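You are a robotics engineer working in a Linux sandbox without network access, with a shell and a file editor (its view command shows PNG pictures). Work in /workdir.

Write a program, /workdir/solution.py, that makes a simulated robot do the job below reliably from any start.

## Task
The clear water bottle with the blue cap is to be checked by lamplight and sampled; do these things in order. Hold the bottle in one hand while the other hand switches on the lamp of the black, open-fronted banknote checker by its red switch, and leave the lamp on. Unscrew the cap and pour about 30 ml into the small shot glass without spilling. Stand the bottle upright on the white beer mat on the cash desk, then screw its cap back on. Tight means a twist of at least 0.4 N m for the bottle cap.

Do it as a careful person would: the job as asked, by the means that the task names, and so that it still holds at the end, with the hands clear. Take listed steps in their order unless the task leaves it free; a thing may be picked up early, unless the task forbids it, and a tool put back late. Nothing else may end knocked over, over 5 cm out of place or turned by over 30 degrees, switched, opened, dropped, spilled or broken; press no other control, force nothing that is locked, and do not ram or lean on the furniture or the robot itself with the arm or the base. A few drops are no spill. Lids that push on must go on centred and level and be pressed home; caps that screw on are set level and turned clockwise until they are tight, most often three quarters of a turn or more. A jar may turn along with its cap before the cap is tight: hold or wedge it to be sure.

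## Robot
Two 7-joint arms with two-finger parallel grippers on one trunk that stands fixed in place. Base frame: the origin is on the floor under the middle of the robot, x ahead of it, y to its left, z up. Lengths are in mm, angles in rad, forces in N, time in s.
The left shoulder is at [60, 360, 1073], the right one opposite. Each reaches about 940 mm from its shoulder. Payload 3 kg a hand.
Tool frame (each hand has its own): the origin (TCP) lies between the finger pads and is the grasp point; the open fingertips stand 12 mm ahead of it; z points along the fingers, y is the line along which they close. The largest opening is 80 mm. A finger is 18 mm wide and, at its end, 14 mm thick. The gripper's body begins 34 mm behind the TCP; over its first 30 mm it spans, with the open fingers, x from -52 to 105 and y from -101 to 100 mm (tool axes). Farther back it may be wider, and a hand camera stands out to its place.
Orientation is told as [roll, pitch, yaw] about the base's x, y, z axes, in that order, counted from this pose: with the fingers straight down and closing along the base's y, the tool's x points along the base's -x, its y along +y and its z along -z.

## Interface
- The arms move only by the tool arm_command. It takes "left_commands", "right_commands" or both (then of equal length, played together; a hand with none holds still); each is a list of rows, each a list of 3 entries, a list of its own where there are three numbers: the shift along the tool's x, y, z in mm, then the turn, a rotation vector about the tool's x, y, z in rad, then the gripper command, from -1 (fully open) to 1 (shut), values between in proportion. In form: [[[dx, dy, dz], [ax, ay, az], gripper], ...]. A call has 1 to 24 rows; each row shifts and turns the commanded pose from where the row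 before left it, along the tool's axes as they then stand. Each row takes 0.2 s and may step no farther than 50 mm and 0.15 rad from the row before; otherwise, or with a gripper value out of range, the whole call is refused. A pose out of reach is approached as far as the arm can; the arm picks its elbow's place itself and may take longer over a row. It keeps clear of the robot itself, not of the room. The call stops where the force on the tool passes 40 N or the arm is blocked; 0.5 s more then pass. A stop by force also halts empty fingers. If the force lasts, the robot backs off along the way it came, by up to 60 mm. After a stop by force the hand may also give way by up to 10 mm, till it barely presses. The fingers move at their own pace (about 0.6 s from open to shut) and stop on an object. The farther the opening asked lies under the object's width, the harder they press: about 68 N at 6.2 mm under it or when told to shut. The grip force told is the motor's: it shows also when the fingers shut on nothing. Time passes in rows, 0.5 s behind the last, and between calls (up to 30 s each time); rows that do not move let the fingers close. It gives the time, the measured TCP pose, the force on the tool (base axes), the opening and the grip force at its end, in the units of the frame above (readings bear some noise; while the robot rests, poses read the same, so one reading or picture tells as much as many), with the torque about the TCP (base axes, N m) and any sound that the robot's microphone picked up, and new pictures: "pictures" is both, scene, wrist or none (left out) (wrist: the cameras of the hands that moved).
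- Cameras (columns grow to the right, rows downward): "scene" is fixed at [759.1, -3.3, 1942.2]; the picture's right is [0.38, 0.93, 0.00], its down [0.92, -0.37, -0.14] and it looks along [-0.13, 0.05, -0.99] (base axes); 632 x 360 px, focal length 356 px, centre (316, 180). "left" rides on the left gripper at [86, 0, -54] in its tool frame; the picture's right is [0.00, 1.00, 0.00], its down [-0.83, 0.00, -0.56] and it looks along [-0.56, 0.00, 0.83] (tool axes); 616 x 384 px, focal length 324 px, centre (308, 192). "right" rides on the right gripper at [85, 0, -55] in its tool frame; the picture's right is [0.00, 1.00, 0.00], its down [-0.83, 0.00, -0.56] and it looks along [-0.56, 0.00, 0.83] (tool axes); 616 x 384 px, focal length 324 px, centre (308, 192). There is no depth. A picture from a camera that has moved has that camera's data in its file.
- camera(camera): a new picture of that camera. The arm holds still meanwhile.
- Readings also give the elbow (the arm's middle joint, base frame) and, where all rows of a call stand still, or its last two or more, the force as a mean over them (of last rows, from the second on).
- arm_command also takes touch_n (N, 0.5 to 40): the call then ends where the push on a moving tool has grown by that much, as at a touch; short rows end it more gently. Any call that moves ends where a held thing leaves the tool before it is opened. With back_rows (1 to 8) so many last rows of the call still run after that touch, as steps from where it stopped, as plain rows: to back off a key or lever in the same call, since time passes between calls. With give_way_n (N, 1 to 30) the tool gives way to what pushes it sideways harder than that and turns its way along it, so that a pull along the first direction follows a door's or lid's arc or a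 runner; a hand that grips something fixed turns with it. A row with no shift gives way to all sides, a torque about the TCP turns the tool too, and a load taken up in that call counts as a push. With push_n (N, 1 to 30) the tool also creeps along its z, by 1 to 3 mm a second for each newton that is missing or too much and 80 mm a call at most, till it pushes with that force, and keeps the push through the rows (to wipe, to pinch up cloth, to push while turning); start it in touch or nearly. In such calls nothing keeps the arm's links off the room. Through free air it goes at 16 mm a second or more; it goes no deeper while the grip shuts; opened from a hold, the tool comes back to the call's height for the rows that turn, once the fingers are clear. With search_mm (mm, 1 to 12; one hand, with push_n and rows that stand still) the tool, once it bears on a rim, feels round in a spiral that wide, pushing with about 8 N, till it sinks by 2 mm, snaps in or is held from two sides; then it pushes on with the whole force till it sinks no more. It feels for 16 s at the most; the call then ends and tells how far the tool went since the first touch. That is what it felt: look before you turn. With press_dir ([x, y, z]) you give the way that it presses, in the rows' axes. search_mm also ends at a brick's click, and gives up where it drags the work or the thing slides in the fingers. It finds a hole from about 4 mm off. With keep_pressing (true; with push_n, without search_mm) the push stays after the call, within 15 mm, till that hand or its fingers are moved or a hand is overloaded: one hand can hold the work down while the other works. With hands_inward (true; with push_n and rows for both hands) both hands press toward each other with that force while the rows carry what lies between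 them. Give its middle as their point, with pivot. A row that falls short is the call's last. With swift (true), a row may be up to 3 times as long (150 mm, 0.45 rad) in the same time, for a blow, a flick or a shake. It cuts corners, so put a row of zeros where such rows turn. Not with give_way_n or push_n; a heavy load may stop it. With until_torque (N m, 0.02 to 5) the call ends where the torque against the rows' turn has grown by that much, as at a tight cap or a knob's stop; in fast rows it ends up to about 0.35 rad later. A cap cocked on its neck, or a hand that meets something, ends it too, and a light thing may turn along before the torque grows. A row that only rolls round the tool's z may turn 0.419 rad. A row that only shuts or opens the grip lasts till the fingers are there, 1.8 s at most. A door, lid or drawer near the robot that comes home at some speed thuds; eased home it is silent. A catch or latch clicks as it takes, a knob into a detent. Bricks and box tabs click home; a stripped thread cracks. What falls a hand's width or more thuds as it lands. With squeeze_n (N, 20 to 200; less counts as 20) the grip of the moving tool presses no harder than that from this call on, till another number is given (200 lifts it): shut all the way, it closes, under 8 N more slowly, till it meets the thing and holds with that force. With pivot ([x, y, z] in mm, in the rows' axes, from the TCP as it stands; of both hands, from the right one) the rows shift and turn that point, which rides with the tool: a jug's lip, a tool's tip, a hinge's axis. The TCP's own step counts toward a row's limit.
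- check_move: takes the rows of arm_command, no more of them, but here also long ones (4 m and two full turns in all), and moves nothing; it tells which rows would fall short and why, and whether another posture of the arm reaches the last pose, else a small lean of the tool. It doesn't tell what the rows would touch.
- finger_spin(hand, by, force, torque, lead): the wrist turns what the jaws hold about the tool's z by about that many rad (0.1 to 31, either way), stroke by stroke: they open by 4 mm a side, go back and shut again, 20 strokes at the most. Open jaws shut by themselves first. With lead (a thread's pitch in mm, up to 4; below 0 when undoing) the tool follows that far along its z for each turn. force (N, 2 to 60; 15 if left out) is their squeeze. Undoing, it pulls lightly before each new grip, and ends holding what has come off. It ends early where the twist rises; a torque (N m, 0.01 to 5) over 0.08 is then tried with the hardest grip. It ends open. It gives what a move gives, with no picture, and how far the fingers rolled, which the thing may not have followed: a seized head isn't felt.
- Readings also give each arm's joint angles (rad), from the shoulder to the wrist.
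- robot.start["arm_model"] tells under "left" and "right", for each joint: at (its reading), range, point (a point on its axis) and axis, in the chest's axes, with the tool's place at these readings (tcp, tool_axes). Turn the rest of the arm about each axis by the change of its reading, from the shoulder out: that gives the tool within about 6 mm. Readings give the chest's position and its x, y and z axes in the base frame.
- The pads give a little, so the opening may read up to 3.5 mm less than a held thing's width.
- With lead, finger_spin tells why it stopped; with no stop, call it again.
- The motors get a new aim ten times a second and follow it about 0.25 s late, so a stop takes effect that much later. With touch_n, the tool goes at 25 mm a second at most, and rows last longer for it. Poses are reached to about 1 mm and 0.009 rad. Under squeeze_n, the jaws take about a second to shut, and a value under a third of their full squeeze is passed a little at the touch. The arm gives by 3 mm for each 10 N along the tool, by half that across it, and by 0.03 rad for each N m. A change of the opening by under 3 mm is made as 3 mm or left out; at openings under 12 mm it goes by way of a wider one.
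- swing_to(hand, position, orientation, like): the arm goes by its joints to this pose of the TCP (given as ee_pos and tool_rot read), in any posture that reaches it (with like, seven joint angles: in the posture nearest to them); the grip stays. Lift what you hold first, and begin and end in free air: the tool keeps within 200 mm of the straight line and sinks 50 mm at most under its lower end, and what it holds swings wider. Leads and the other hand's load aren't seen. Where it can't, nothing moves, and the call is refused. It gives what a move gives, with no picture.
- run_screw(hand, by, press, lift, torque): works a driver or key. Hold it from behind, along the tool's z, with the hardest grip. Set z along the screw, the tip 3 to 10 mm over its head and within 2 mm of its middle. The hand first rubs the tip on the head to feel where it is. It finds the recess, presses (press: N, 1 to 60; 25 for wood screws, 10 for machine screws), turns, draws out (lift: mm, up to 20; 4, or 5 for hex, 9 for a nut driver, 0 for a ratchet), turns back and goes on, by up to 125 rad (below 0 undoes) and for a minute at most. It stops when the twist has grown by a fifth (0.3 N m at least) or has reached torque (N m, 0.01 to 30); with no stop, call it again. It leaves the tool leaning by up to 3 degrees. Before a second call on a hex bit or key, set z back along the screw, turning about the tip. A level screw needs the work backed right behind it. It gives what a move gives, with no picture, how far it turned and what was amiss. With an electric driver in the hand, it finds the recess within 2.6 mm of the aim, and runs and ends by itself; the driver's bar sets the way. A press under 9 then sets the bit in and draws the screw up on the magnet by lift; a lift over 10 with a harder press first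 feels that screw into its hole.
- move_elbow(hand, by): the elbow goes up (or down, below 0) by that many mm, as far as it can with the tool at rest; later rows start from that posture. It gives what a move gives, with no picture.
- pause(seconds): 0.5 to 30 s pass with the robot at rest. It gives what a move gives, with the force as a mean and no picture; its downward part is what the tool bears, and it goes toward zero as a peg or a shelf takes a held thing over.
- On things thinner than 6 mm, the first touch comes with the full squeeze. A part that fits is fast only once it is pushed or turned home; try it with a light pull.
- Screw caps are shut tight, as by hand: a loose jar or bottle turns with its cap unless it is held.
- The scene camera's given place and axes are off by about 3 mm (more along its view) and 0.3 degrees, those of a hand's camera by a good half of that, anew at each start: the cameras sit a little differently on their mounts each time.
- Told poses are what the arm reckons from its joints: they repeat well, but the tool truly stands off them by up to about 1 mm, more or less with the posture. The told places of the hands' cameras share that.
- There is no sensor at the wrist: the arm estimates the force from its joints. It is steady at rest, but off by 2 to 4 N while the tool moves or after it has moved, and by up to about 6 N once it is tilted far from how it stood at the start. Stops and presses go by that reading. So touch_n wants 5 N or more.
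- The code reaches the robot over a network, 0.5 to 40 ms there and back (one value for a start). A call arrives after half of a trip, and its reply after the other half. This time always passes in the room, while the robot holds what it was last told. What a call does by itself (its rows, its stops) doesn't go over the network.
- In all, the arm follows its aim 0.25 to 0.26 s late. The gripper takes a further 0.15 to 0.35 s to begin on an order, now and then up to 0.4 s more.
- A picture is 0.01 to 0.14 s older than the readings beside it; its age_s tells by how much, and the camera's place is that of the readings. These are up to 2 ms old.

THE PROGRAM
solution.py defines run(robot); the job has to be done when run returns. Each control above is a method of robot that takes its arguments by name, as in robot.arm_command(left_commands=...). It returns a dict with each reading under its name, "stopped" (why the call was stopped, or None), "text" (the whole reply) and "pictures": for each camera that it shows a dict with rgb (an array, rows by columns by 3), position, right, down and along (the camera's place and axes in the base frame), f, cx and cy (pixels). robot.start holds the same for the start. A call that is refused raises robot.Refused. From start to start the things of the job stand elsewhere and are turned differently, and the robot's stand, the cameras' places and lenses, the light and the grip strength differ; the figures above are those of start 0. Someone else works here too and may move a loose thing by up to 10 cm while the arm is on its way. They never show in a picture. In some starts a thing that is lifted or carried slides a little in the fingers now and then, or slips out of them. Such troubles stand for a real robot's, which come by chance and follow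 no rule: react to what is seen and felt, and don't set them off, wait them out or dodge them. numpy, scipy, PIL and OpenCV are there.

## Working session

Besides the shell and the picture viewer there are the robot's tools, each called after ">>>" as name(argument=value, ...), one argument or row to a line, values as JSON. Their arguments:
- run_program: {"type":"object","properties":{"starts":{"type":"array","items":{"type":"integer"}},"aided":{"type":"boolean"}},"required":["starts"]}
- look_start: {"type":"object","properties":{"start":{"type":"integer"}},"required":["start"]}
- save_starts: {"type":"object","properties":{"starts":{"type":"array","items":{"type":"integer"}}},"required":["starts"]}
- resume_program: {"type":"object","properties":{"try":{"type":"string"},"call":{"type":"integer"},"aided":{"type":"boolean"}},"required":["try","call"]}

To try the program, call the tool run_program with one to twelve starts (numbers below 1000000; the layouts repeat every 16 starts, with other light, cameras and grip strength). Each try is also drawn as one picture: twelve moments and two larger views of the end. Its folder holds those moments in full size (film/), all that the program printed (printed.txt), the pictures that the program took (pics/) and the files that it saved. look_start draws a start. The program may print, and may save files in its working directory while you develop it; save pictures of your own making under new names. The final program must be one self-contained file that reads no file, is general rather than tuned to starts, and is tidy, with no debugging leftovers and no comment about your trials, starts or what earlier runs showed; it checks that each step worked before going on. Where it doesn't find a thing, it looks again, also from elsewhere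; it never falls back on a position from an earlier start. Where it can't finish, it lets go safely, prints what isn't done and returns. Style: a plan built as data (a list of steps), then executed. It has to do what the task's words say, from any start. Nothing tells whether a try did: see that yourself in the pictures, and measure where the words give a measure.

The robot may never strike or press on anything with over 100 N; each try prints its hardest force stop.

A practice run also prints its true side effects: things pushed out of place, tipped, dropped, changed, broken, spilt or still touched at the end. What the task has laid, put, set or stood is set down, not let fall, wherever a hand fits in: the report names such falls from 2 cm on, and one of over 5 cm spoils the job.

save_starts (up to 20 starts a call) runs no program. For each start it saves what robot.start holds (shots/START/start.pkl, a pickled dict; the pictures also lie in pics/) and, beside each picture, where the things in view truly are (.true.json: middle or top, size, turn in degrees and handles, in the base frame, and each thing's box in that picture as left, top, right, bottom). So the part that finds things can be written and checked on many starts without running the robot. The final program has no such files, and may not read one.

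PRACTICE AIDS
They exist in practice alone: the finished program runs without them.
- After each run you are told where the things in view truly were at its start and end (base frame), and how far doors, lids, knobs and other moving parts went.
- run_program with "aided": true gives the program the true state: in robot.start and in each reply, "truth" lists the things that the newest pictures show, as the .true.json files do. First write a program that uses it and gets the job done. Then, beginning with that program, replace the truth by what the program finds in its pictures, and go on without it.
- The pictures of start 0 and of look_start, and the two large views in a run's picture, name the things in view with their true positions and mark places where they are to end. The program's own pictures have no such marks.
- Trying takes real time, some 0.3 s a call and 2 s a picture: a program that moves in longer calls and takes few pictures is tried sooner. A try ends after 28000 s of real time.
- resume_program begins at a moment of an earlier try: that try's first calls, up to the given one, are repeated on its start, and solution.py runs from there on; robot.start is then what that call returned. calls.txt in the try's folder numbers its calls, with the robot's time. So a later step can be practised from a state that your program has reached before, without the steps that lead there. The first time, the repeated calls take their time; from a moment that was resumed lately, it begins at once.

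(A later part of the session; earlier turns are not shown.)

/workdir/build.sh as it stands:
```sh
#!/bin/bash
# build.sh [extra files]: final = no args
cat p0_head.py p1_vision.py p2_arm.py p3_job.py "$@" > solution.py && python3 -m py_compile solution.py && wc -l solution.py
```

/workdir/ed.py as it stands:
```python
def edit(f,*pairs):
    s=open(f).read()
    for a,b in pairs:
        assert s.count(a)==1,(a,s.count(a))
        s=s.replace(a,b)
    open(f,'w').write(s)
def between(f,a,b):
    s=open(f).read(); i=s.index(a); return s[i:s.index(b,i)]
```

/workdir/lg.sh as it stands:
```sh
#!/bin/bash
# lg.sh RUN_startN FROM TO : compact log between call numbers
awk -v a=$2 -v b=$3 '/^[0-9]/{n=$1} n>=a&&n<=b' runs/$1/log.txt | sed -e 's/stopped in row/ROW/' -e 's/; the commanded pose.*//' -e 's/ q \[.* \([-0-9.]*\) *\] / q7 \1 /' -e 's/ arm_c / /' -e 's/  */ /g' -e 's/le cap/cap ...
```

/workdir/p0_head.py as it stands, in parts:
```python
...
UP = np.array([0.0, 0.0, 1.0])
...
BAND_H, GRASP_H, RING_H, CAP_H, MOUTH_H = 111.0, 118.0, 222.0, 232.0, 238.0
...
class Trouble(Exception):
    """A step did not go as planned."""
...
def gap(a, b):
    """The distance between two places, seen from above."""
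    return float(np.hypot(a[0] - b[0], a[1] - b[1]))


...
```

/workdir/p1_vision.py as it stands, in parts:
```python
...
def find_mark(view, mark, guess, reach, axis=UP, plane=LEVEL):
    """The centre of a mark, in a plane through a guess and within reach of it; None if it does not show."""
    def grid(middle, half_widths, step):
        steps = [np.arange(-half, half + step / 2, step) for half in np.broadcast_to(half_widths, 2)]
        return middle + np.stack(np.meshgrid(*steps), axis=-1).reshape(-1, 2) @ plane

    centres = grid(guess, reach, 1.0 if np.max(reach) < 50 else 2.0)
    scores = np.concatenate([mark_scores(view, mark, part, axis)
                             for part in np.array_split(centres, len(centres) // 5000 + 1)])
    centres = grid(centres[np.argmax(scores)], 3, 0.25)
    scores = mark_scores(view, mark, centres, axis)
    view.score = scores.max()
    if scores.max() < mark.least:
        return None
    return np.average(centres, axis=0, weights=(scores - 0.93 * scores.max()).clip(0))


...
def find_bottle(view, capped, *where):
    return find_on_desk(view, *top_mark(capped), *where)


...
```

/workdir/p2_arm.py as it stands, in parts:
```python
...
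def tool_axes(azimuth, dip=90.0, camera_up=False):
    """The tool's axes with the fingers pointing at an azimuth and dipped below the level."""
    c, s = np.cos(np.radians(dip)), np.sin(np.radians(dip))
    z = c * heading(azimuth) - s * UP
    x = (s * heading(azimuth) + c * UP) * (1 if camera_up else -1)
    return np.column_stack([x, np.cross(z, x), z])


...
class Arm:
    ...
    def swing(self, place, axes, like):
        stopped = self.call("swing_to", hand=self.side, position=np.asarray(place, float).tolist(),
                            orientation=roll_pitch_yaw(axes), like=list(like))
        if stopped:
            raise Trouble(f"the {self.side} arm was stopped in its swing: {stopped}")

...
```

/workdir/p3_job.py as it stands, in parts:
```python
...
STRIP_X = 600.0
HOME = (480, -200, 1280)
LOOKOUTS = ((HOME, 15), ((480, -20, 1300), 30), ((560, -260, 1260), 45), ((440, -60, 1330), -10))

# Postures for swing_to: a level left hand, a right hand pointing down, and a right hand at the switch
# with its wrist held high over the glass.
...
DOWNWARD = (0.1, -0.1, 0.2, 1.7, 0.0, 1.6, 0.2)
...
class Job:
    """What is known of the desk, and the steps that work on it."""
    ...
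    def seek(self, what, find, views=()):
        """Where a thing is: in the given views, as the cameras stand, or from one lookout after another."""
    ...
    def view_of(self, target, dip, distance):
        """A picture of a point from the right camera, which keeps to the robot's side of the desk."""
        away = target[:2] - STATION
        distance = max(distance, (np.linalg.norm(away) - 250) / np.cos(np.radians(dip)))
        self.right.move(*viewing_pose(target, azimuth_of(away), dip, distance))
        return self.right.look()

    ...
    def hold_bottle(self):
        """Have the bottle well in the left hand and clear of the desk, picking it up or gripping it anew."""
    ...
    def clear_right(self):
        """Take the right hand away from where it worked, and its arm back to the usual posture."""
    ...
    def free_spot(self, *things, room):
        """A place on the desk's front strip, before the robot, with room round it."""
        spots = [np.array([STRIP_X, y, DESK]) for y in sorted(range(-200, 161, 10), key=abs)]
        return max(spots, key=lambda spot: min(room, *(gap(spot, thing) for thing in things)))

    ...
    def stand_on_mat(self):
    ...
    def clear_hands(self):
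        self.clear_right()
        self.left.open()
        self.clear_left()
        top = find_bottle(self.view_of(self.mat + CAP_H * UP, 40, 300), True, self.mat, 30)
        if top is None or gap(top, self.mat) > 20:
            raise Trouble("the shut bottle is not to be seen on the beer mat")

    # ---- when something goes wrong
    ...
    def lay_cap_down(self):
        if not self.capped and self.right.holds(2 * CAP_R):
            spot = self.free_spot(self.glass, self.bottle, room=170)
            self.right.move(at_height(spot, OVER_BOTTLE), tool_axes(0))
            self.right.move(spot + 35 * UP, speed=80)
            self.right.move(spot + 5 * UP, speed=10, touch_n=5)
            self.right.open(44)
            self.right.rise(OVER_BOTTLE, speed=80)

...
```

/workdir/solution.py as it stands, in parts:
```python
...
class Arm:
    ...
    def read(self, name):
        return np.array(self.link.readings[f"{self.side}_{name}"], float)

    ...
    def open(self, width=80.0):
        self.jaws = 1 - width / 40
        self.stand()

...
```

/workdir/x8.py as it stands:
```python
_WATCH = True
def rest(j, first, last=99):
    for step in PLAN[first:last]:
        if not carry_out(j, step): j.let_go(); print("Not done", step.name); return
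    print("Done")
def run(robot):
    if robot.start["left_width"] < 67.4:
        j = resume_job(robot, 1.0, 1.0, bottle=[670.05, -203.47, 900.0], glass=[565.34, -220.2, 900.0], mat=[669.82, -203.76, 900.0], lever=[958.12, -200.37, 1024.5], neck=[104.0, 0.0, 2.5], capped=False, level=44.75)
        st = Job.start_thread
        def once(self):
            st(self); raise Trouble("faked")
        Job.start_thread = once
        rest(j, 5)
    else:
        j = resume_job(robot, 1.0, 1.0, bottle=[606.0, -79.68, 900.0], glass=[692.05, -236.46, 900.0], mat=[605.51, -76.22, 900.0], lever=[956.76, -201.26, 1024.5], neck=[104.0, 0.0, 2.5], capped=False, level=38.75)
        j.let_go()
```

```bash
cd /workdir && ./lg.sh 031_start45 1 100 250 | cut -c1-250 | head -60; ./lg.sh 032_start39 1 100 250
```

```text
1 t221.5 screw_on:856/once:1024/start_thread:835/sight_top:667 r [ 478.3 -169.5 1184.5] F [ 1.8 0.4 -3.3] Tz -0.3 w 67.3 31.4 q7 0.7  | true bottle [ 669 -204 1021] tilt 0 yaw -10 in hand [2.8 0.6 3.4] cap [ 478 -169 1185] tilt 16 yaw 42 in hand [ 0.
3 t223.9 screw_on:856/once:1024/start_thread:835/sight_top:668 r [ 669.6 -204.2 1183.6] F [ 1.1 1.6 -0.1] Tz -0.17 w 67.3 31.4 q7 -0.3  | true bottle [ 669 -204 1021] tilt 0 yaw -10 in hand [2.8 0.7 3.5] cap [ 670 -204 1184] tilt 0 yaw 81 in hand [-0
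5 t224.6 screw_on:856/once:1024/start_thread:835/sight_top:671 r [ 669.4 -204.3 1183.7] F [ 2.1 0.6 -1.6] Tz -0.12 w 67.3 31.4 q7 -0.2  | true bottle [ 669 -204 1021] tilt 0 yaw -10 in hand [2.8 0.6 3.4] cap [ 669 -204 1184] tilt 1 yaw 76 in hand [ 0
7 screw_on:856/once:1024/start_thread:835/sight_top:672 look right | true bottle [ 669 -204 1021] tilt 0 yaw -10 in hand [2.8 0.6 3.4] cap [ 669 -204 1184] tilt 1 yaw 76 in hand [ 0.2 0.4 -0.3]
 find RING [ 670.7 -203.3 1122.2] score 0.99 err [ 1.7 0.7 -1.8]
8 t227.2 screw_on:856/once:1024/start_thread:835/sight_top:671 r [ 669.7 -203.8 1184. ] F [ 1.1 0.5 -0.1] Tz -0.09 w 67.3 31.4 q7 -3.3  | true bottle [ 669 -204 1021] tilt 0 yaw -10 in hand [2.8 0.7 3.5] cap [ 670 -204 1184] tilt 1 yaw -105 in hand [
10 screw_on:856/once:1024/start_thread:835/sight_top:672 look right | true bottle [ 669 -204 1021] tilt 0 yaw -10 in hand [2.8 0.7 3.5] cap [ 670 -204 1184] tilt 1 yaw -105 in hand [0.2 0.3 0. ]
 find RING [ 667.6 -203.9 1122.2] score 0.99 err [-1.4 0.1 -1.8]
 meeting_point [ 669.2 -203.6 1124.3]
11 t228.5 screw_on:856/once:1024/start_thread:836 r [ 668.9 -203.4 1165. ] F [ 1.2 0.3 -0.6] Tz -0.16 w 67.3 31.4 q7 -3.3  | true bottle [ 669 -204 1021] tilt 0 yaw -10 in hand [2.8 0.6 3.4] cap [ 669 -203 1165] tilt 1 yaw -104 in hand [ 0.3 -0.3 -0.
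13 t231.6 screw_on:856/once:1024/start_thread:837 r [ 669.1 -203.7 1148.6] F [ 1.3 0.1 -0.5] Tz -0.17 w 67.3 31.4 q7 -3.3 ["ROW 13 (right hand): the force on the tool changed by as much as was asked | true bottle [ 669 -204 1021] tilt 0 yaw -10 in ha
15 t249.7 screw_on:856/once:1024/start_thread:841 r [ 670.6 -202.8 1137.5] F [-2.6 -2.1 7.1] Tz -0.1 w 67.3 31.4 q7 -3.3 ['the right tool went since the first touch: [1.6, 1.3, 0.2]'] | true bottle [ 670 -203 1021] tilt 1 yaw -10 in hand [2.7 0.4 3.3
17 t251.6 screw_on:856/once:1024/start_thread:844 r [ 670.2 -203.7 1137.5] F [ 0.3 0.8 -0.7] Tz -0.08 w 67.3 44.3 q7 -3.3  | true bottle [ 669 -204 1021] tilt 0 yaw -10 in hand [2.7 0.4 3.5] cap [ 669 -204 1137] tilt 0 yaw -103 in hand [-1.2 -0.2 0.5
19 t252.6 screw_on:856/once:1024/start_thread:845/grip_cap:687 r [ 669.8 -200.7 1132.2] F [ 1.9 0.6 -0.8] Tz -0.17 w 67.3 44.3 q7 -3.3  | true bottle [ 669 -204 1021] tilt 0 yaw -10 in hand [2.7 0.4 3.5] cap [ 669 -204 1137] tilt 0 yaw -103 in hand [
21 t253.5 screw_on:856/once:1024/start_thread:845/grip_cap:687 r [ 669.6 -203.8 1136.1] F [ 2.2 -0.1 -0.5] Tz -0.23 w 67.3 44.3 q7 -3.3  | true bottle [ 669 -204 1021] tilt 0 yaw -10 in hand [2.7 0.4 3.5] cap [ 669 -204 1137] tilt 0 yaw -103 in hand 
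23 t254.4 screw_on:856/once:1024/start_thread:845/grip_cap:688 r [ 669.8 -204.1 1136.2] F [ 3. -1. -0.4] Tz -0.25 w 67.3 31.4 q7 -3.3  | true bottle [ 669 -204 1021] tilt 0 yaw -10 in hand [2.7 0.4 3.5] cap [ 669 -204 1137] tilt 0 yaw -103 in hand [-
25 t259.7 screw_on:856/once:1024/start_thread:846 r [ 668.9 -203.7 1133.5] F [ 1.4 -0.3 4.3] Tz -0.08 w 67.3 31.4 q7 0.9  | true bottle [ 669 -204 1021] tilt 0 yaw -10 in hand [2.7 0.5 3.6] cap [ 670 -204 1135] tilt 0 yaw 17 in hand [-1.1 0.4 -1.5]
27 t261.2 screw_on:856/once:1024/start_thread:850 r [ 669.7 -204. 1134. ] F [1.5 0.2 0.8] Tz -0.06 w 67.3 31.4 q7 0.9 ["ROW 5 (right hand): the force on the tool changed by as much as was asked | true bottle [ 670 -205 1021] tilt 0 yaw -10 in hand [ 
29 t262.3 recover:877/clear_right:618 r [ 670.2 -203.8 1134.5] F [ 2.5 -1.1 -0.3] Tz -0.12 w 67.3 56.2 q7 0.9  | true bottle [ 670 -205 1021] tilt 0 yaw -10 in hand [ 2.6 -0.3 4.2] cap [ 670 -204 1135] tilt 0 yaw 17 in hand [ 0. -0.3 -0.5]
31 t264.1 recover:877/clear_right:621 r [ 669.8 -204.3 1214.8] F [ 2.1 -0.1 -0.8] Tz -0.21 w 67.3 56.2 q7 0.9  | true bottle [ 670 -205 1021] tilt 0 yaw -10 in hand [ 2.5 -0.2 4.1] cap [ 670 -204 1135] tilt 0 yaw 17 
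33 t265.2 recover:877/clear_right:623 r [ 669.8 -203.4 1214.6] F [ 1.7 -1.2 -0.2] Tz -0.15 w 67.3 56.2 q7  | true bottle [ 670 -205 1021] tilt 0 yaw -10 in hand [ 2.5 -0.2 4.2] cap [ 670 -204 1135] tilt 0 yaw 17 
35 t267.2 recover:877/clear_right:624 r [ 479.6 -199.9 1279.5] F [ 2.8 1.7 -0.8] Tz -0.03 w 67.3 56.2 q7 -0.2  | true bottle [ 670 -205 1021] tilt 0 yaw -10 in hand [ 2.5 -0.2 4. ] cap [ 670 -204 1135] tilt 0 yaw 17 
37 t268.2 recover:877/clear_right:625 swing r [ 479.9 -200.3 1279.9] F [ 1.1 -0.5 -1.4] Tz 0.05 w 67.3 56.2 q7 -0.1  | true bottle [ 670 -205 1021] tilt 0 yaw -10 in hand [ 2.5 -0.2 4.1] cap [ 670 -204 1135] tilt 0 yaw 17 
39 t270.1 screw_on:856/sight_top:668 r [ 669. -202.7 1195.8] F [-1.3 0.5 0.4] Tz -0.25 w 67.3 56.2 q7 -0.3  | true bottle [ 670 -205 1021] tilt 0 yaw -10 in hand [ 2.5 -0.1 4.2] cap [ 670 -204 1135] tilt 0 yaw 17 
41 t271.4 screw_on:856/sight_top:671 r [ 669.7 -202.6 1195.4] F [ 1.1 -0.7 -0.1] Tz -0.11 w 67.3 56.2 q7 -1.4  | true bottle [ 670 -205 1021] tilt 0 yaw -10 in hand [ 2.5 -0.2 4.2] cap [ 670 -204 1135] tilt 0 yaw 17 
43 screw_on:856/sight_top:672 look right | true bottle [ 670 -205 1021] tilt 0 yaw -10 in hand [ 2.5 -0.2 4.2] cap [ 670 -204 1135] tilt 0 yaw 17 
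 find SHUT_CAP [ 670. -202.7 1134.6] score 0.91 err [-0. 1.3 -0.4]
44 t274 screw_on:856/sight_top:671 r [ 669.5 -201.6 1196.2] F [ 1.4 -0.9 -1.8] Tz -0.13 w 67.3 56.2 q7 1.7  | true bottle [ 670 -205 1021] tilt 0 yaw -10 in hand [ 2.5 -0.2 4.1] cap [ 670 -204 1135] tilt 0 yaw 17 
46 screw_on:856/sight_top:672 look right | true bottle [ 670 -205 1021] tilt 0 yaw -10 in hand [ 2.5 -0.2 4.1] cap [ 670 -204 1135] tilt 0 yaw 17 
 find SHUT_CAP [ 669.2 -204.2 1134.6] score 0.92 err [-0.8 -0.2 -0.4]
 meeting_point [ 669.6 -203.4 1135.6]
47 t275 screw_on:858 r [ 669.4 -201.9 1195.8] F [ 1.3 0.4 -1.7] Tz -0.11 w 67.3 44.3 q7 1.7  | true bottle [ 670 -205 1021] tilt 0 yaw -10 in hand [ 2.5 -0.2 4.1] cap [ 670 -204 1135] tilt 0 yaw 17 
49 t276.7 screw_on:859 r [ 669.3 -203.1 1195.4] F [ 2.4 0. -0.8] Tz -0.08 w 67.3 44.3 q7  | true bottle [ 670 -205 1021] tilt 0 yaw -10 in hand [ 2.5 -0.3 4.1] cap [ 670 -204 1135] tilt 0 yaw 17 
51 t279.4 screw_on:860/grip_cap:687 r [ 670.1 -202.5 1134.8] F [ 0.8 -0.5 0.2] Tz 0.11 w 67.3 44.3 q7  | true bottle [ 670 -205 1021] tilt 0 yaw -10 in hand [ 2.5 -0.2 4.1] cap [ 670 -204 1135] tilt 0 yaw 17 in hand [ 0.4 -1.4 -0.2]
53 t280.4 screw_on:860/grip_cap:687 r [ 668.9 -203.4 1134.7] F [ 1.8 0.4 -1.2] Tz -0.04 w 67.3 44.3 q7  | true bottle [ 670 -205 1021] tilt 0 yaw -10 in hand [ 2.5 -0.3 4.1] cap [ 670 -204 1135] tilt 0 yaw 17 in hand [-0.9 -0.8 -0.3]
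55 t282 screw_on:860/grip_cap:688 r [ 669.6 -204.3 1135. ] F [ 1.8 -0.7 -1. ] Tz -0.14 w 67.3 31.5 q7  | true bottle [ 670 -205 1021] tilt 0 yaw -10 in hand [ 2.5 -0.2 4.3] cap [ 670 -204 1135] tilt 1 yaw 16 in hand [-0.5 0.2 0. ]
57 t284.8 screw_on:861 r [ 669.3 -204.1 1134.6] F [ 0.6 -0.1 -0.5] Tz -0.11 w 67.3 31.5 q7 0.5 ['ROW 7 (right hand): the torque grew by the amount asked | true bottle [ 669 -205 1021] tilt 0 yaw -11 in hand [2.5 0.5 4.2] cap [ 670 -204 1134] tilt 0 y
59 t285.8 screw_on:858 r [ 669.4 -204.1 1134.6] F [ 0.3 -0.4 -0.4] Tz -0.07 w 67.3 44.5 q7 0.5  | true bottle [ 669 -205 1021] tilt 0 yaw -11 in hand [2.5 0.3 4.2] cap [ 670 -204 1134] tilt 0 yaw -14 in hand [-0.5 0.3 0.6]
61 t286.7 screw_on:859 r [ 669.3 -204.1 1134.8] F [ 0.8 0. -0.4] Tz -0.19 w 67.3 44.5 q7  | true bottle [ 669 -205 1021] tilt 0 yaw -11 in hand [2.6 0.3 4.2] cap [ 670 -204 1134] tilt 0 yaw -14 in hand [-0.7 -0.1 0.8]
63 t287.6 screw_on:860/grip_cap:687 r [ 669.6 -202.9 1134. ] F [0.6 0. 1.5] Tz -0.23 w 67.3 44.5 q7  | true bottle [ 669 -205 1021] tilt 0 yaw -11 in hand [2.5 0.3 4.2] cap [ 670 -204 1134] tilt 0 yaw -14 in hand [-0.1 -1.2 0. ]
65 t289.2 screw_on:860/grip_cap:688 r [ 669.2 -203.8 1134. ] F [ 4.8 0.1 -1.4] Tz -0.09 w 67.3 31.4 q7  | true bottle [ 669 -204 1021] tilt 0 yaw -11 in hand [2.5 0. 3.5] cap [ 669 -204 1134] tilt 0 yaw -14 in hand [ 0.2 -0.1 0. ]
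67 t290.2 screw_on:861 r [ 669.3 -203.4 1134. ] F [ 2.3 0.4 -1.6] Tz -0.37 w 67.3 31.4 q7 0.1 ['ROW 3 (right hand): the torque grew by the amount asked | true bottle [ 668 -204 1021] tilt 0 yaw -12 in hand [2.5 0.7 3.6] cap [ 669 -203 1134] tilt 0 ya
69 t291.4 clear_hands:866/clear_right:618 r [ 669.3 -203.4 1134. ] F [ 1.7 0.4 -1.9] Tz -0.19 w 67.3 56.2 q7 0.1  | true bottle [ 668 -204 1021] tilt 0 yaw -12 in hand [2.5 0.5 3.5] cap [ 669 -204 1134] tilt 0 yaw -17 in hand [ 0.4 -0.5 0. ]
71 t293.1 clear_hands:866/clear_right:621 r [ 669.2 -203. 1214.9] F [ 1.1 -0.4 0. ] Tz -0.07 w 67.3 56.2 q7 0.1  | true bottle [ 668 -204 1021] tilt 0 yaw -12 in hand [2.5 0.5 3.5] cap [ 669 -204 1134] tilt 0 yaw -17 
73 t293.8 clear_hands:866/clear_right:623 r [ 669.2 -202.9 1214.7] F [ 1.7 0.5 -1.7] Tz -0.19 w 67.3 56.2 q7  | true bottle [ 668 -204 1021] tilt 0 yaw -12 in hand [2.5 0.6 3.6] cap [ 669 -204 1134] tilt 0 yaw -17 
75 t295.7 clear_hands:866/clear_right:624 r [ 479.9 -199.8 1280.5] F [ 1.5 -0.6 -0.9] Tz -0.06 w 67.3 56.2 q7 -0.1  | true bottle [ 668 -204 1021] tilt 0 yaw -12 in hand [2.5 0.5 3.5] cap [ 669 -204 1134] tilt 0 yaw -17 
77 t296.5 clear_hands:866/clear_right:625 swing r [ 480.1 -199.8 1280.3] F [ 2.1 -0.4 -0.4] Tz -0.06 w 67.3 56.2 q7 -0.1  | true bottle [ 668 -204 1021] tilt 0 yaw -12 in hand [2.5 0.6 3.6] cap [ 669 -204 1134] tilt 0 yaw -17 
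79 t297.6 clear_hands:867 l [ 668.3 -200.4 1018.5] F [-1.3 0.7 0.8] Tz -0.18 w 80 56.2 q7 0.8 
 !! MOVED water bottle [668.0, -204.0, 1021.0] -> [662.0, -204.0, 1021.0]  | true bottle [ 662 -204 1021] tilt 0 yaw -11 in hand [2.5 6.4 3.4] cap [ 662 -204 1134] tilt 0 yaw -16 
81 t299.5 clear_hands:868/clear_left:612 l [ 665. -100. 1018.9] F [-1.7 -0.6 0. ] Tz -0.22 w 80 56.2 q7 0.8 
 !! MOVED water bottle [662.0, -204.0, 1021.0] -> [662.0, -201.0, 1021.0]  | true bottle [ 662 -201 1021] tilt 0 yaw -18 cap [ 662 -201 1134] tilt 0 yaw -23 
83 t302.2 clear_hands:868/clear_left:613 l [ 664.7 -100. 1319.9] F [-1.8 -0.6 0.1] Tz -0.32 w 80 56.2 q7 1.3  | true bottle [ 662 -201 1021] tilt 0 yaw -18 cap [ 662 -201 1134] tilt 0 yaw -23 
85 t304.6 clear_hands:869/view_of:475 r [ 539. -180.6 1296. ] F [-0.8 0.7 0.3] Tz -0.42 w 80 56.2 q7 0.6  | true bottle [ 662 -201 1021] tilt 0 yaw -18 cap [ 662 -201 1134] tilt 0 yaw -23 
87 clear_hands:869/view_of:476 look right | true bottle [ 662 -201 1021] tilt 0 yaw -18 cap [ 662 -201 1134] tilt 0 yaw -23 
 find SHUT_CAP [ 665.1 -201.2 1132. ] score 0.96 err [ 3.1 -0.2 -2. ]


1 t229.4 let_go:892/clear_right:621 r [ 420.5 -134.6 1214.4] F [-2. 1.3 -1.9] Tz 0 w 67.5 31.4 q7 0.3  | true bottle [ 606 -79 1021] tilt 0 yaw -39 in hand [ 3.1 -0.1 1.8] cap [ 418 -135 1218] tilt 16 yaw 44 in hand [ 1.4 0.4 -4.2]
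3 t230.7 let_go:892/clear_right:624 r [ 479.8 -200.2 1280.3] F [-2.1 1.5 1.1] Tz -0.04 w 67.5 31.4 q7 -0.1  | true bottle [ 606 -79 1021] tilt 0 yaw -39 in hand [ 3.1 -0.1 1.8] cap [ 479 -200 1284] tilt 1 yaw 56 in hand [ 0.6 0.6 -3.7]
5 t231.6 let_go:892/clear_right:625 swing r [ 479.9 -200.1 1280. ] F [-0.4 0.5 -0.7] Tz -0.04 w 67.5 31.4 q7 -0.1  | true bottle [ 606 -79 1021] tilt 0 yaw -39 in hand [3. 0.1 1.7] cap [ 479 -201 1284] tilt 1 yaw 56 in hand [ 1.2 -0.3 -4. ]
7 t232.9 let_go:892/clear_left:610/set_down:558 l [ 605.8 -77.2 1017.9] F [-4.6 -5.9 -3.4] Tz 0.25 w 67.5 31.4 q7 0.6 ["ROW 4 (left hand): the force on the tool changed by as much as was asked | true bottle [ 606 -79 1021] tilt 0 yaw -39 in hand [ 3.
9 t233.9 let_go:892/clear_left:610/set_down:560 l [ 605.8 -77.2 1017.9] F [-4.8 -5.8 -3.5] Tz 0.3 w 80 31.4 q7 0.6  | true bottle [ 606 -79 1021] tilt 0 yaw -39 in hand [ 3.1 -0.1 1.8] cap [ 478 -200 1284] tilt 1 yaw 56 in hand [ 1.6 0.9 -3.9]
11 t235.8 let_go:892/clear_left:612 l [ 596.4 22.3 1018. ] F [-5.7 -5.5 -3.9] Tz 0.38 w 80 31.4 q7 0.6  | true bottle [ 606 -79 1021] tilt 0 yaw -39 cap [ 479 -200 1284] tilt 1 yaw 56 in hand [ 0.7 0.4 -4. ]
13 t238.6 let_go:892/clear_left:613 l [ 598.7 21.8 1320.5] F [-4.6 -6.4 -4.5] Tz 0.3 w 80 31.4 q7 1.2  | true bottle [ 606 -79 1021] tilt 0 yaw -39 cap [ 478 -200 1284] tilt 1 yaw 56 in hand [ 1.5 0.8 -3.9]
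15 t240.5 let_go:892/lay_cap_down:882 r [ 540.7 -54. 1247.6] F [-2.8 1.4 -0.3] Tz 0.11 w 80 31.4 q7 0.3 ['stops so far: 1, the hardest at 40 N', 'ROW 7 (right hand): the force on the tool passed its limit at 40 N (the readings are from after the stop
```

```bash
cd /workdir && python3 - <<'E'
from ed import *
edit('p3_job.py',
("""HOME = (480, -200, 1280)
""","""HOME, LEFT_HOME = (480, -200, 1280), (460, 340, 1350)
"""),
("""            spot = self.free_spot(self.glass, self.bottle, room=170)
""","""            self.left.swing(LEFT_HOME, tool_axes(0), DOWNWARD)
            spot = self.free_spot(self.glass, self.bottle, room=170)
"""),
("""        top = find_bottle(self.view_of(self.mat + CAP_H * UP, 40, 300), True, self.mat, 30)
        if top is None or gap(top, self.mat) > 20:
            raise Trouble("the shut bottle is not to be seen on the beer mat")
""","""        view = self.view_of(self.mat + CAP_H * UP, 40, 300)
        self.bottle = self.seek("shut bottle", lambda view: find_bottle(view, True, self.mat, 130), [view])
        if gap(self.bottle, self.mat) > 18:
            self.clear_right()
            self.hold_bottle()
            self.stand_on_mat()
            raise Trouble("the bottle had to be stood on the beer mat again")
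"""))
edit('x8.py',
("""        st = Job.start_thread
        def once(self):
            st(self); raise Trouble("faked")
        Job.start_thread = once
        rest(j, 5)
""","""        rest(j, 5, 6)
        true_mat = j.mat.copy(); j.mat = j.mat + [0, 20, 0]
        st = Job.stand_on_mat
        def again(self):
            self.mat = true_mat; st(self)
        Job.stand_on_mat = again
        rest(j, 6)
"""))
E
sed -i 's/^# Postures for swing_to: a level left hand, a right hand pointing down,/# Postures for swing_to: a level left hand, a hand pointing down,/' p3_job.py; ./build.sh dev.py x8.py
```

```text
1036 solution.py
```

>>> resume_program(
  try="030_start45",
  call=279,
  aided=true,
)

```text
start 45: the program ran to its end; ended at 326 s after 149 calls; force stops 0; side effects: none; picture: runs/033_start45/film.png
truly, at the start (base frame, mm): water bottle middle [730.0, 203.0, 1019.0], turned 32.0 degrees; note checker power switch middle [959.0, -200.0, 1021.0], turned to -25.0 degrees (shut -25.0, open 25.0); shot glass middle [564.0, -216.0, 930.0], turned 127.0 degrees; beer mat middle [670.0, -204.0, 901.0], turned 95.0 degrees; bottle cap middle [730.0, 203.0, 1132.0], turned 32.0 degrees; ink pad middle [620.0, 180.0, 906.0], turned -90.0 degrees; one-unit coin middle [600.0, 265.0, 901.0], turned -107.0 degrees; one-unit coin middle [600.0, 300.0, 901.0], turned -60.0 degrees; brass token middle [640.0, 300.0, 901.0], turned -88.0 degrees; two-unit coin middle [600.0, 335.0, 901.0], turned 15.0 degrees; card terminal clear key middle [717.0, -301.0, 939.0], slid to -0.0 (shut 0.0, open 3.0); brass token middle [640.0, 335.0, 901.0], turned 59.0 degrees; card terminal 0 key middle [717.0, -330.0, 939.0], slid to -0.0 (shut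 0.0, open 3.0); two-unit coin middle [600.0, 370.0, 901.0], turned 170.0 degrees; card terminal 7 key middle [744.0, -301.0, 939.0], slid to -0.0 (shut 0.0, open 3.0); payment card middle [610.0, -370.0, 900.0], turned -90.0 degrees
truly, at the end (base frame, mm): water bottle middle [671.0, -204.0, 1021.0], turned -16.0 degrees; note checker power switch middle [959.0, -200.0, 1033.0], turned to 24.9 degrees (shut -25.0, open 25.0); shot glass middle [564.0, -216.0, 930.0], turned 127.0 degrees; beer mat middle [670.0, -204.0, 901.0], turned 94.0 degrees; bottle cap middle [671.0, -204.0, 1134.0], turned -21.0 degrees; card terminal clear key middle [717.0, -301.0, 939.0], slid to -0.0 (shut 0.0, open 3.0); card terminal 0 key middle [717.0, -330.0, 939.0], slid to -0.0 (shut 0.0, open 3.0); card terminal 7 key middle [744.0, -301.0, 939.0], slid to -0.0 (shut 0.0, open 3.0); banknote middle [770.0, -110.0, 900.0], its own corners [[742.0, -42.0, 900.0], [730.0, -172.0, 900.0], [798.0, -178.0, 901.0], [810.0, -48.0, 900.0]], 100% lying open; card terminal OK key middle [717.0, -359.0, 939.0], slid to -0.0 (shut 0.0, open 3.0); card terminal 8 key middle [744.0, -330.0, 939.0], slid to -0.0 (shut 0.0, open 3.0); card terminal 4 key middle [771.0, -301.0, 939.0], slid to -0.0 (shut 0.0, open 3.0); payment card middle [610.0, -370.0, 900.0], turned -90.0 degrees; card terminal 9 key middle [744.0, -359.0, 939.0], slid to -0.0 (shut 0.0, open 3.0); card terminal 1 key middle [798.0, -301.0, 939.0], slid to -0.0 (shut 0.0, open 3.0)
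truly, parts that move: note checker power switch turns from -25 (shut) to 25 (open) degrees: -25 at the start, -25 to 24.9 on the way, 24.9 at the end; card terminal clear key slides from 0 (shut) to 3 (open) mm: -0 at the start, -0 to -0 on the way, -0 at the end; card terminal 0 key slides from 0 (shut) to 3 (open) mm: -0 at the start, -0 to -0 on the way, -0 at the end; card terminal 7 key slides from 0 (shut) to 3 (open) mm: -0 at the start, -0 to -0 on the way, -0 at the end; card terminal 4 key slides from 0 (shut) to 3 (open) mm: -0 at the start, -0 to -0 on the way, -0 at the end; card terminal 8 key slides from 0 (shut) to 3 (open) mm: -0 at the start, -0 to -0 on the way, -0 at the end; card terminal 1 key slides from 0 (shut) to 3 (open) mm: -0 at the start, -0 to -0 on the way, -0 at the end; card terminal 5 key slides from 0 (shut) to 3 (open) mm: -0 at the start, -0 to -0 on the way, -0 at the end
Done
clear the hands: the bottle had to be stood on the beer mat again
Done
```

>>> resume_program(
  try="030_start39",
  call=274,
  aided=true,
)

```text
start 39: the program ran to its end; ended at 257 s after 29 calls; force stops 0; side effects: none; picture: runs/034_start39/film.png
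truly, at the start (base frame, mm): water bottle middle [793.0, 172.0, 1019.0], turned 3.0 degrees; note checker power switch middle [959.0, -200.0, 1021.0], turned to -25.0 degrees (shut -25.0, open 25.0); shot glass middle [693.0, -236.0, 930.0], turned 152.0 degrees; beer mat middle [605.0, -76.0, 901.0], turned 121.0 degrees; bottle cap middle [793.0, 172.0, 1132.0], turned 3.0 degrees; payment card middle [610.0, -370.0, 900.0], turned -90.0 degrees; card terminal clear key middle [717.0, -301.0, 939.0], slid to -0.0 (shut 0.0, open 3.0); card terminal 0 key middle [717.0, -330.0, 939.0], slid to -0.0 (shut 0.0, open 3.0); card terminal OK key middle [717.0, -359.0, 939.0], slid to -0.0 (shut 0.0, open 3.0); card terminal 7 key middle [744.0, -301.0, 939.0], slid to -0.0 (shut 0.0, open 3.0); card terminal 8 key middle [744.0, -330.0, 939.0], slid to -0.0 (shut 0.0, open 3.0); card terminal 9 key middle [744.0, -359.0, 939.0], slid to -0.0 (shut 0.0, open 3.0)
truly, at the end (base frame, mm): water bottle middle [606.0, -79.0, 1021.0], turned -39.0 degrees; note checker power switch middle [960.0, -200.0, 1033.0], turned to 24.9 degrees (shut -25.0, open 25.0); shot glass middle [693.0, -236.0, 930.0], turned 152.0 degrees; beer mat middle [605.0, -76.0, 901.0], turned 121.0 degrees; bottle cap middle [599.0, 96.0, 909.0], turned 26.0 degrees; ink pad middle [620.0, 180.0, 906.0], turned -90.0 degrees; banknote without a foil stripe middle [750.0, 50.0, 900.0], its own corners [[709.0, 111.0, 900.0], [723.0, -18.0, 900.0], [791.0, -11.0, 900.0], [777.0, 118.0, 900.0]], 100% lying open; one-unit coin middle [600.0, 265.0, 901.0], turned -107.0 degrees; coin counter crank middle [847.0, 75.0, 945.0], turned to -0.0 degrees (shut 0.0, open 360.0); one-unit coin middle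 [600.0, 300.0, 901.0], turned -60.0 degrees; brass token middle [640.0, 300.0, 901.0], turned -88.0 degrees; two-unit coin middle [600.0, 335.0, 901.0], turned 15.0 degrees; brass token middle [640.0, 335.0, 901.0], turned 59.0 degrees; banknote middle [770.0, -110.0, 900.0], its own corners [[742.0, -42.0, 900.0], [731.0, -172.0, 900.0], [798.0, -177.0, 901.0], [810.0, -48.0, 900.0]], 100% lying open; rubber stamp middle [740.0, 350.0, 939.0], turned 90.0 degrees; two-unit coin middle [600.0, 370.0, 901.0], turned 170.0 degrees
truly, parts that move: note checker power switch turns from -25 (shut) to 25 (open) degrees: -25 at the start, -25 to 24.9 on the way, 24.9 at the end; card terminal clear key slides from 0 (shut) to 3 (open) mm: -0 at the start, -0 to -0 on the way, -0 at the end; card terminal 0 key slides from 0 (shut) to 3 (open) mm: -0 at the start, -0 to -0 on the way, -0 at the end; card terminal OK key slides from 0 (shut) to 3 (open) mm: -0 at the start, -0 to -0 on the way, -0 at the end; card terminal 7 key slides from 0 (shut) to 3 (open) mm: -0 at the start, -0 to -0 on the way, -0 at the end; card terminal 8 key slides from 0 (shut) to 3 (open) mm: -0 at the start, -0 to -0 on the way, -0 at the end; card terminal 9 key slides from 0 (shut) to 3 (open) mm: -0 at the start, -0 to -0 on the way, -0 at the end; card terminal 4 key slides from 0 (shut) to 3 (open) mm: -0 at the start, -0 to -0 on the way, -0 at the end
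```

```bash
cd /workdir && for d in runs/0*_start*; do [ -f $d/log.txt ] || continue; grep -v "^   true\|^    " $d/log.txt | awk -v d=${d#runs/} '/!! SLID/{split(p,a," "); print d,a[1],a[2],a[3],$0; next}{p=$0}' ; done | sed -e 's/  */ /g' -e 's/!! SLID//' | cut -c1-170 | head -90
```

```text
012_start1 18 t14.5 hold_bottle:511  water bottle [ 0.6 -0.1 3.2] -> [-18.2 0.7 3.1]
012_start10 18 t16.0 hold_bottle:511  water bottle [1.5 0.3 2.1] -> [-21.3 0.5 12.4]
012_start7 81 t76.2 pour:652/bring_to_glass:622  bottle cap [0.9 1.2 7.2] -> [ 1. 0.2 10. ]
012_start7 90 t85.5 pour:652/bring_to_glass:627/carry:526  water bottle [ 0.5 -0. 4.4] -> [-9.3 -0.1 4.7]
012_start7 95 t90.0 pour:652/bring_to_glass:630/tilt_to:613  water bottle [-9.2 0.3 4.6] -> [-10.2 0.3 9.1]
013_start7 36 t29.5 hold_bottle:568  water bottle [ 1.4 -0.4 5. ] -> [-21.6 0.4 5.2]
014_start7 91 t88.2 unscrew:686/clear_right:607  bottle cap [-0. -0.3 4.2] -> [ 0.2 -0. 7.2]
015_start10 80 t65.3 unscrew:668/carry:590  water bottle [0.9 0.2 1.8] -> [-19.5 -1.1 15.8]
015_start10 !! MOVED beer  water bottle [-19.5 -1.1 15.8] -> [-20.2 -1.1 10.6]
015_start13 57 t50.2 hold_bottle:568  water bottle [ 1.4 -0.7 6.7] -> [-18.6 -0.6 4.7]
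015_start13 93 t77.6 unscrew:668/carry:590  water bottle [ 1.2 -0.6 6.5] -> [-3.4 -0.8 6.4]
019_start29 16 t15.3 hold_bottle:572  water bottle [ 1.4 -0.8 3.9] -> [-13.7 -1. 4.3]
019_start7 16 t18.0 hold_bottle:572  water bottle [1. 0.3 2.8] -> [-23.3 -0.5 4.1]
022_start17 19 t17.0 hold_bottle:573  water bottle [ 0.9 -0.5 4. ] -> [-13.6 -0.4 3.2]
025_start10 15 t78.7 light_lamp:640/carry:605  water bottle [0.6 0.1 2.1] -> [-20.5 0.5 3.9]
```

```bash
cd /workdir && python3 - <<'E'
from ed import *
edit('p1_vision.py',("    view.score = scores.max()\n",""))
E
./build.sh; python3 -m pyflakes solution.py 2>&1 | head; python3 - <<'E'
import re,ast
s=open('/workdir/solution.py').read(); t=ast.parse(s)
names=[n.name for n in ast.walk(t) if isinstance(n,(ast.FunctionDef,ast.ClassDef))]+[x.id for n in t.body if isinstance(n,ast.Assign) for tt in n.targets for x in ast.walk(tt) if isinstance(x,ast.Name)]
print([n for n in names if len(re.findall(r'\b'+n+r'\b',s))<2]); print(max(len(l) for l in s.split('\n')))
E
ls runs/030_start45/pics | head -5
```

```text
940 solution.py
python3.13: No module named pyflakes
['run']
114
000_left.json
000_left.png
000_right.json
000_right.png
000_scene.json
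```

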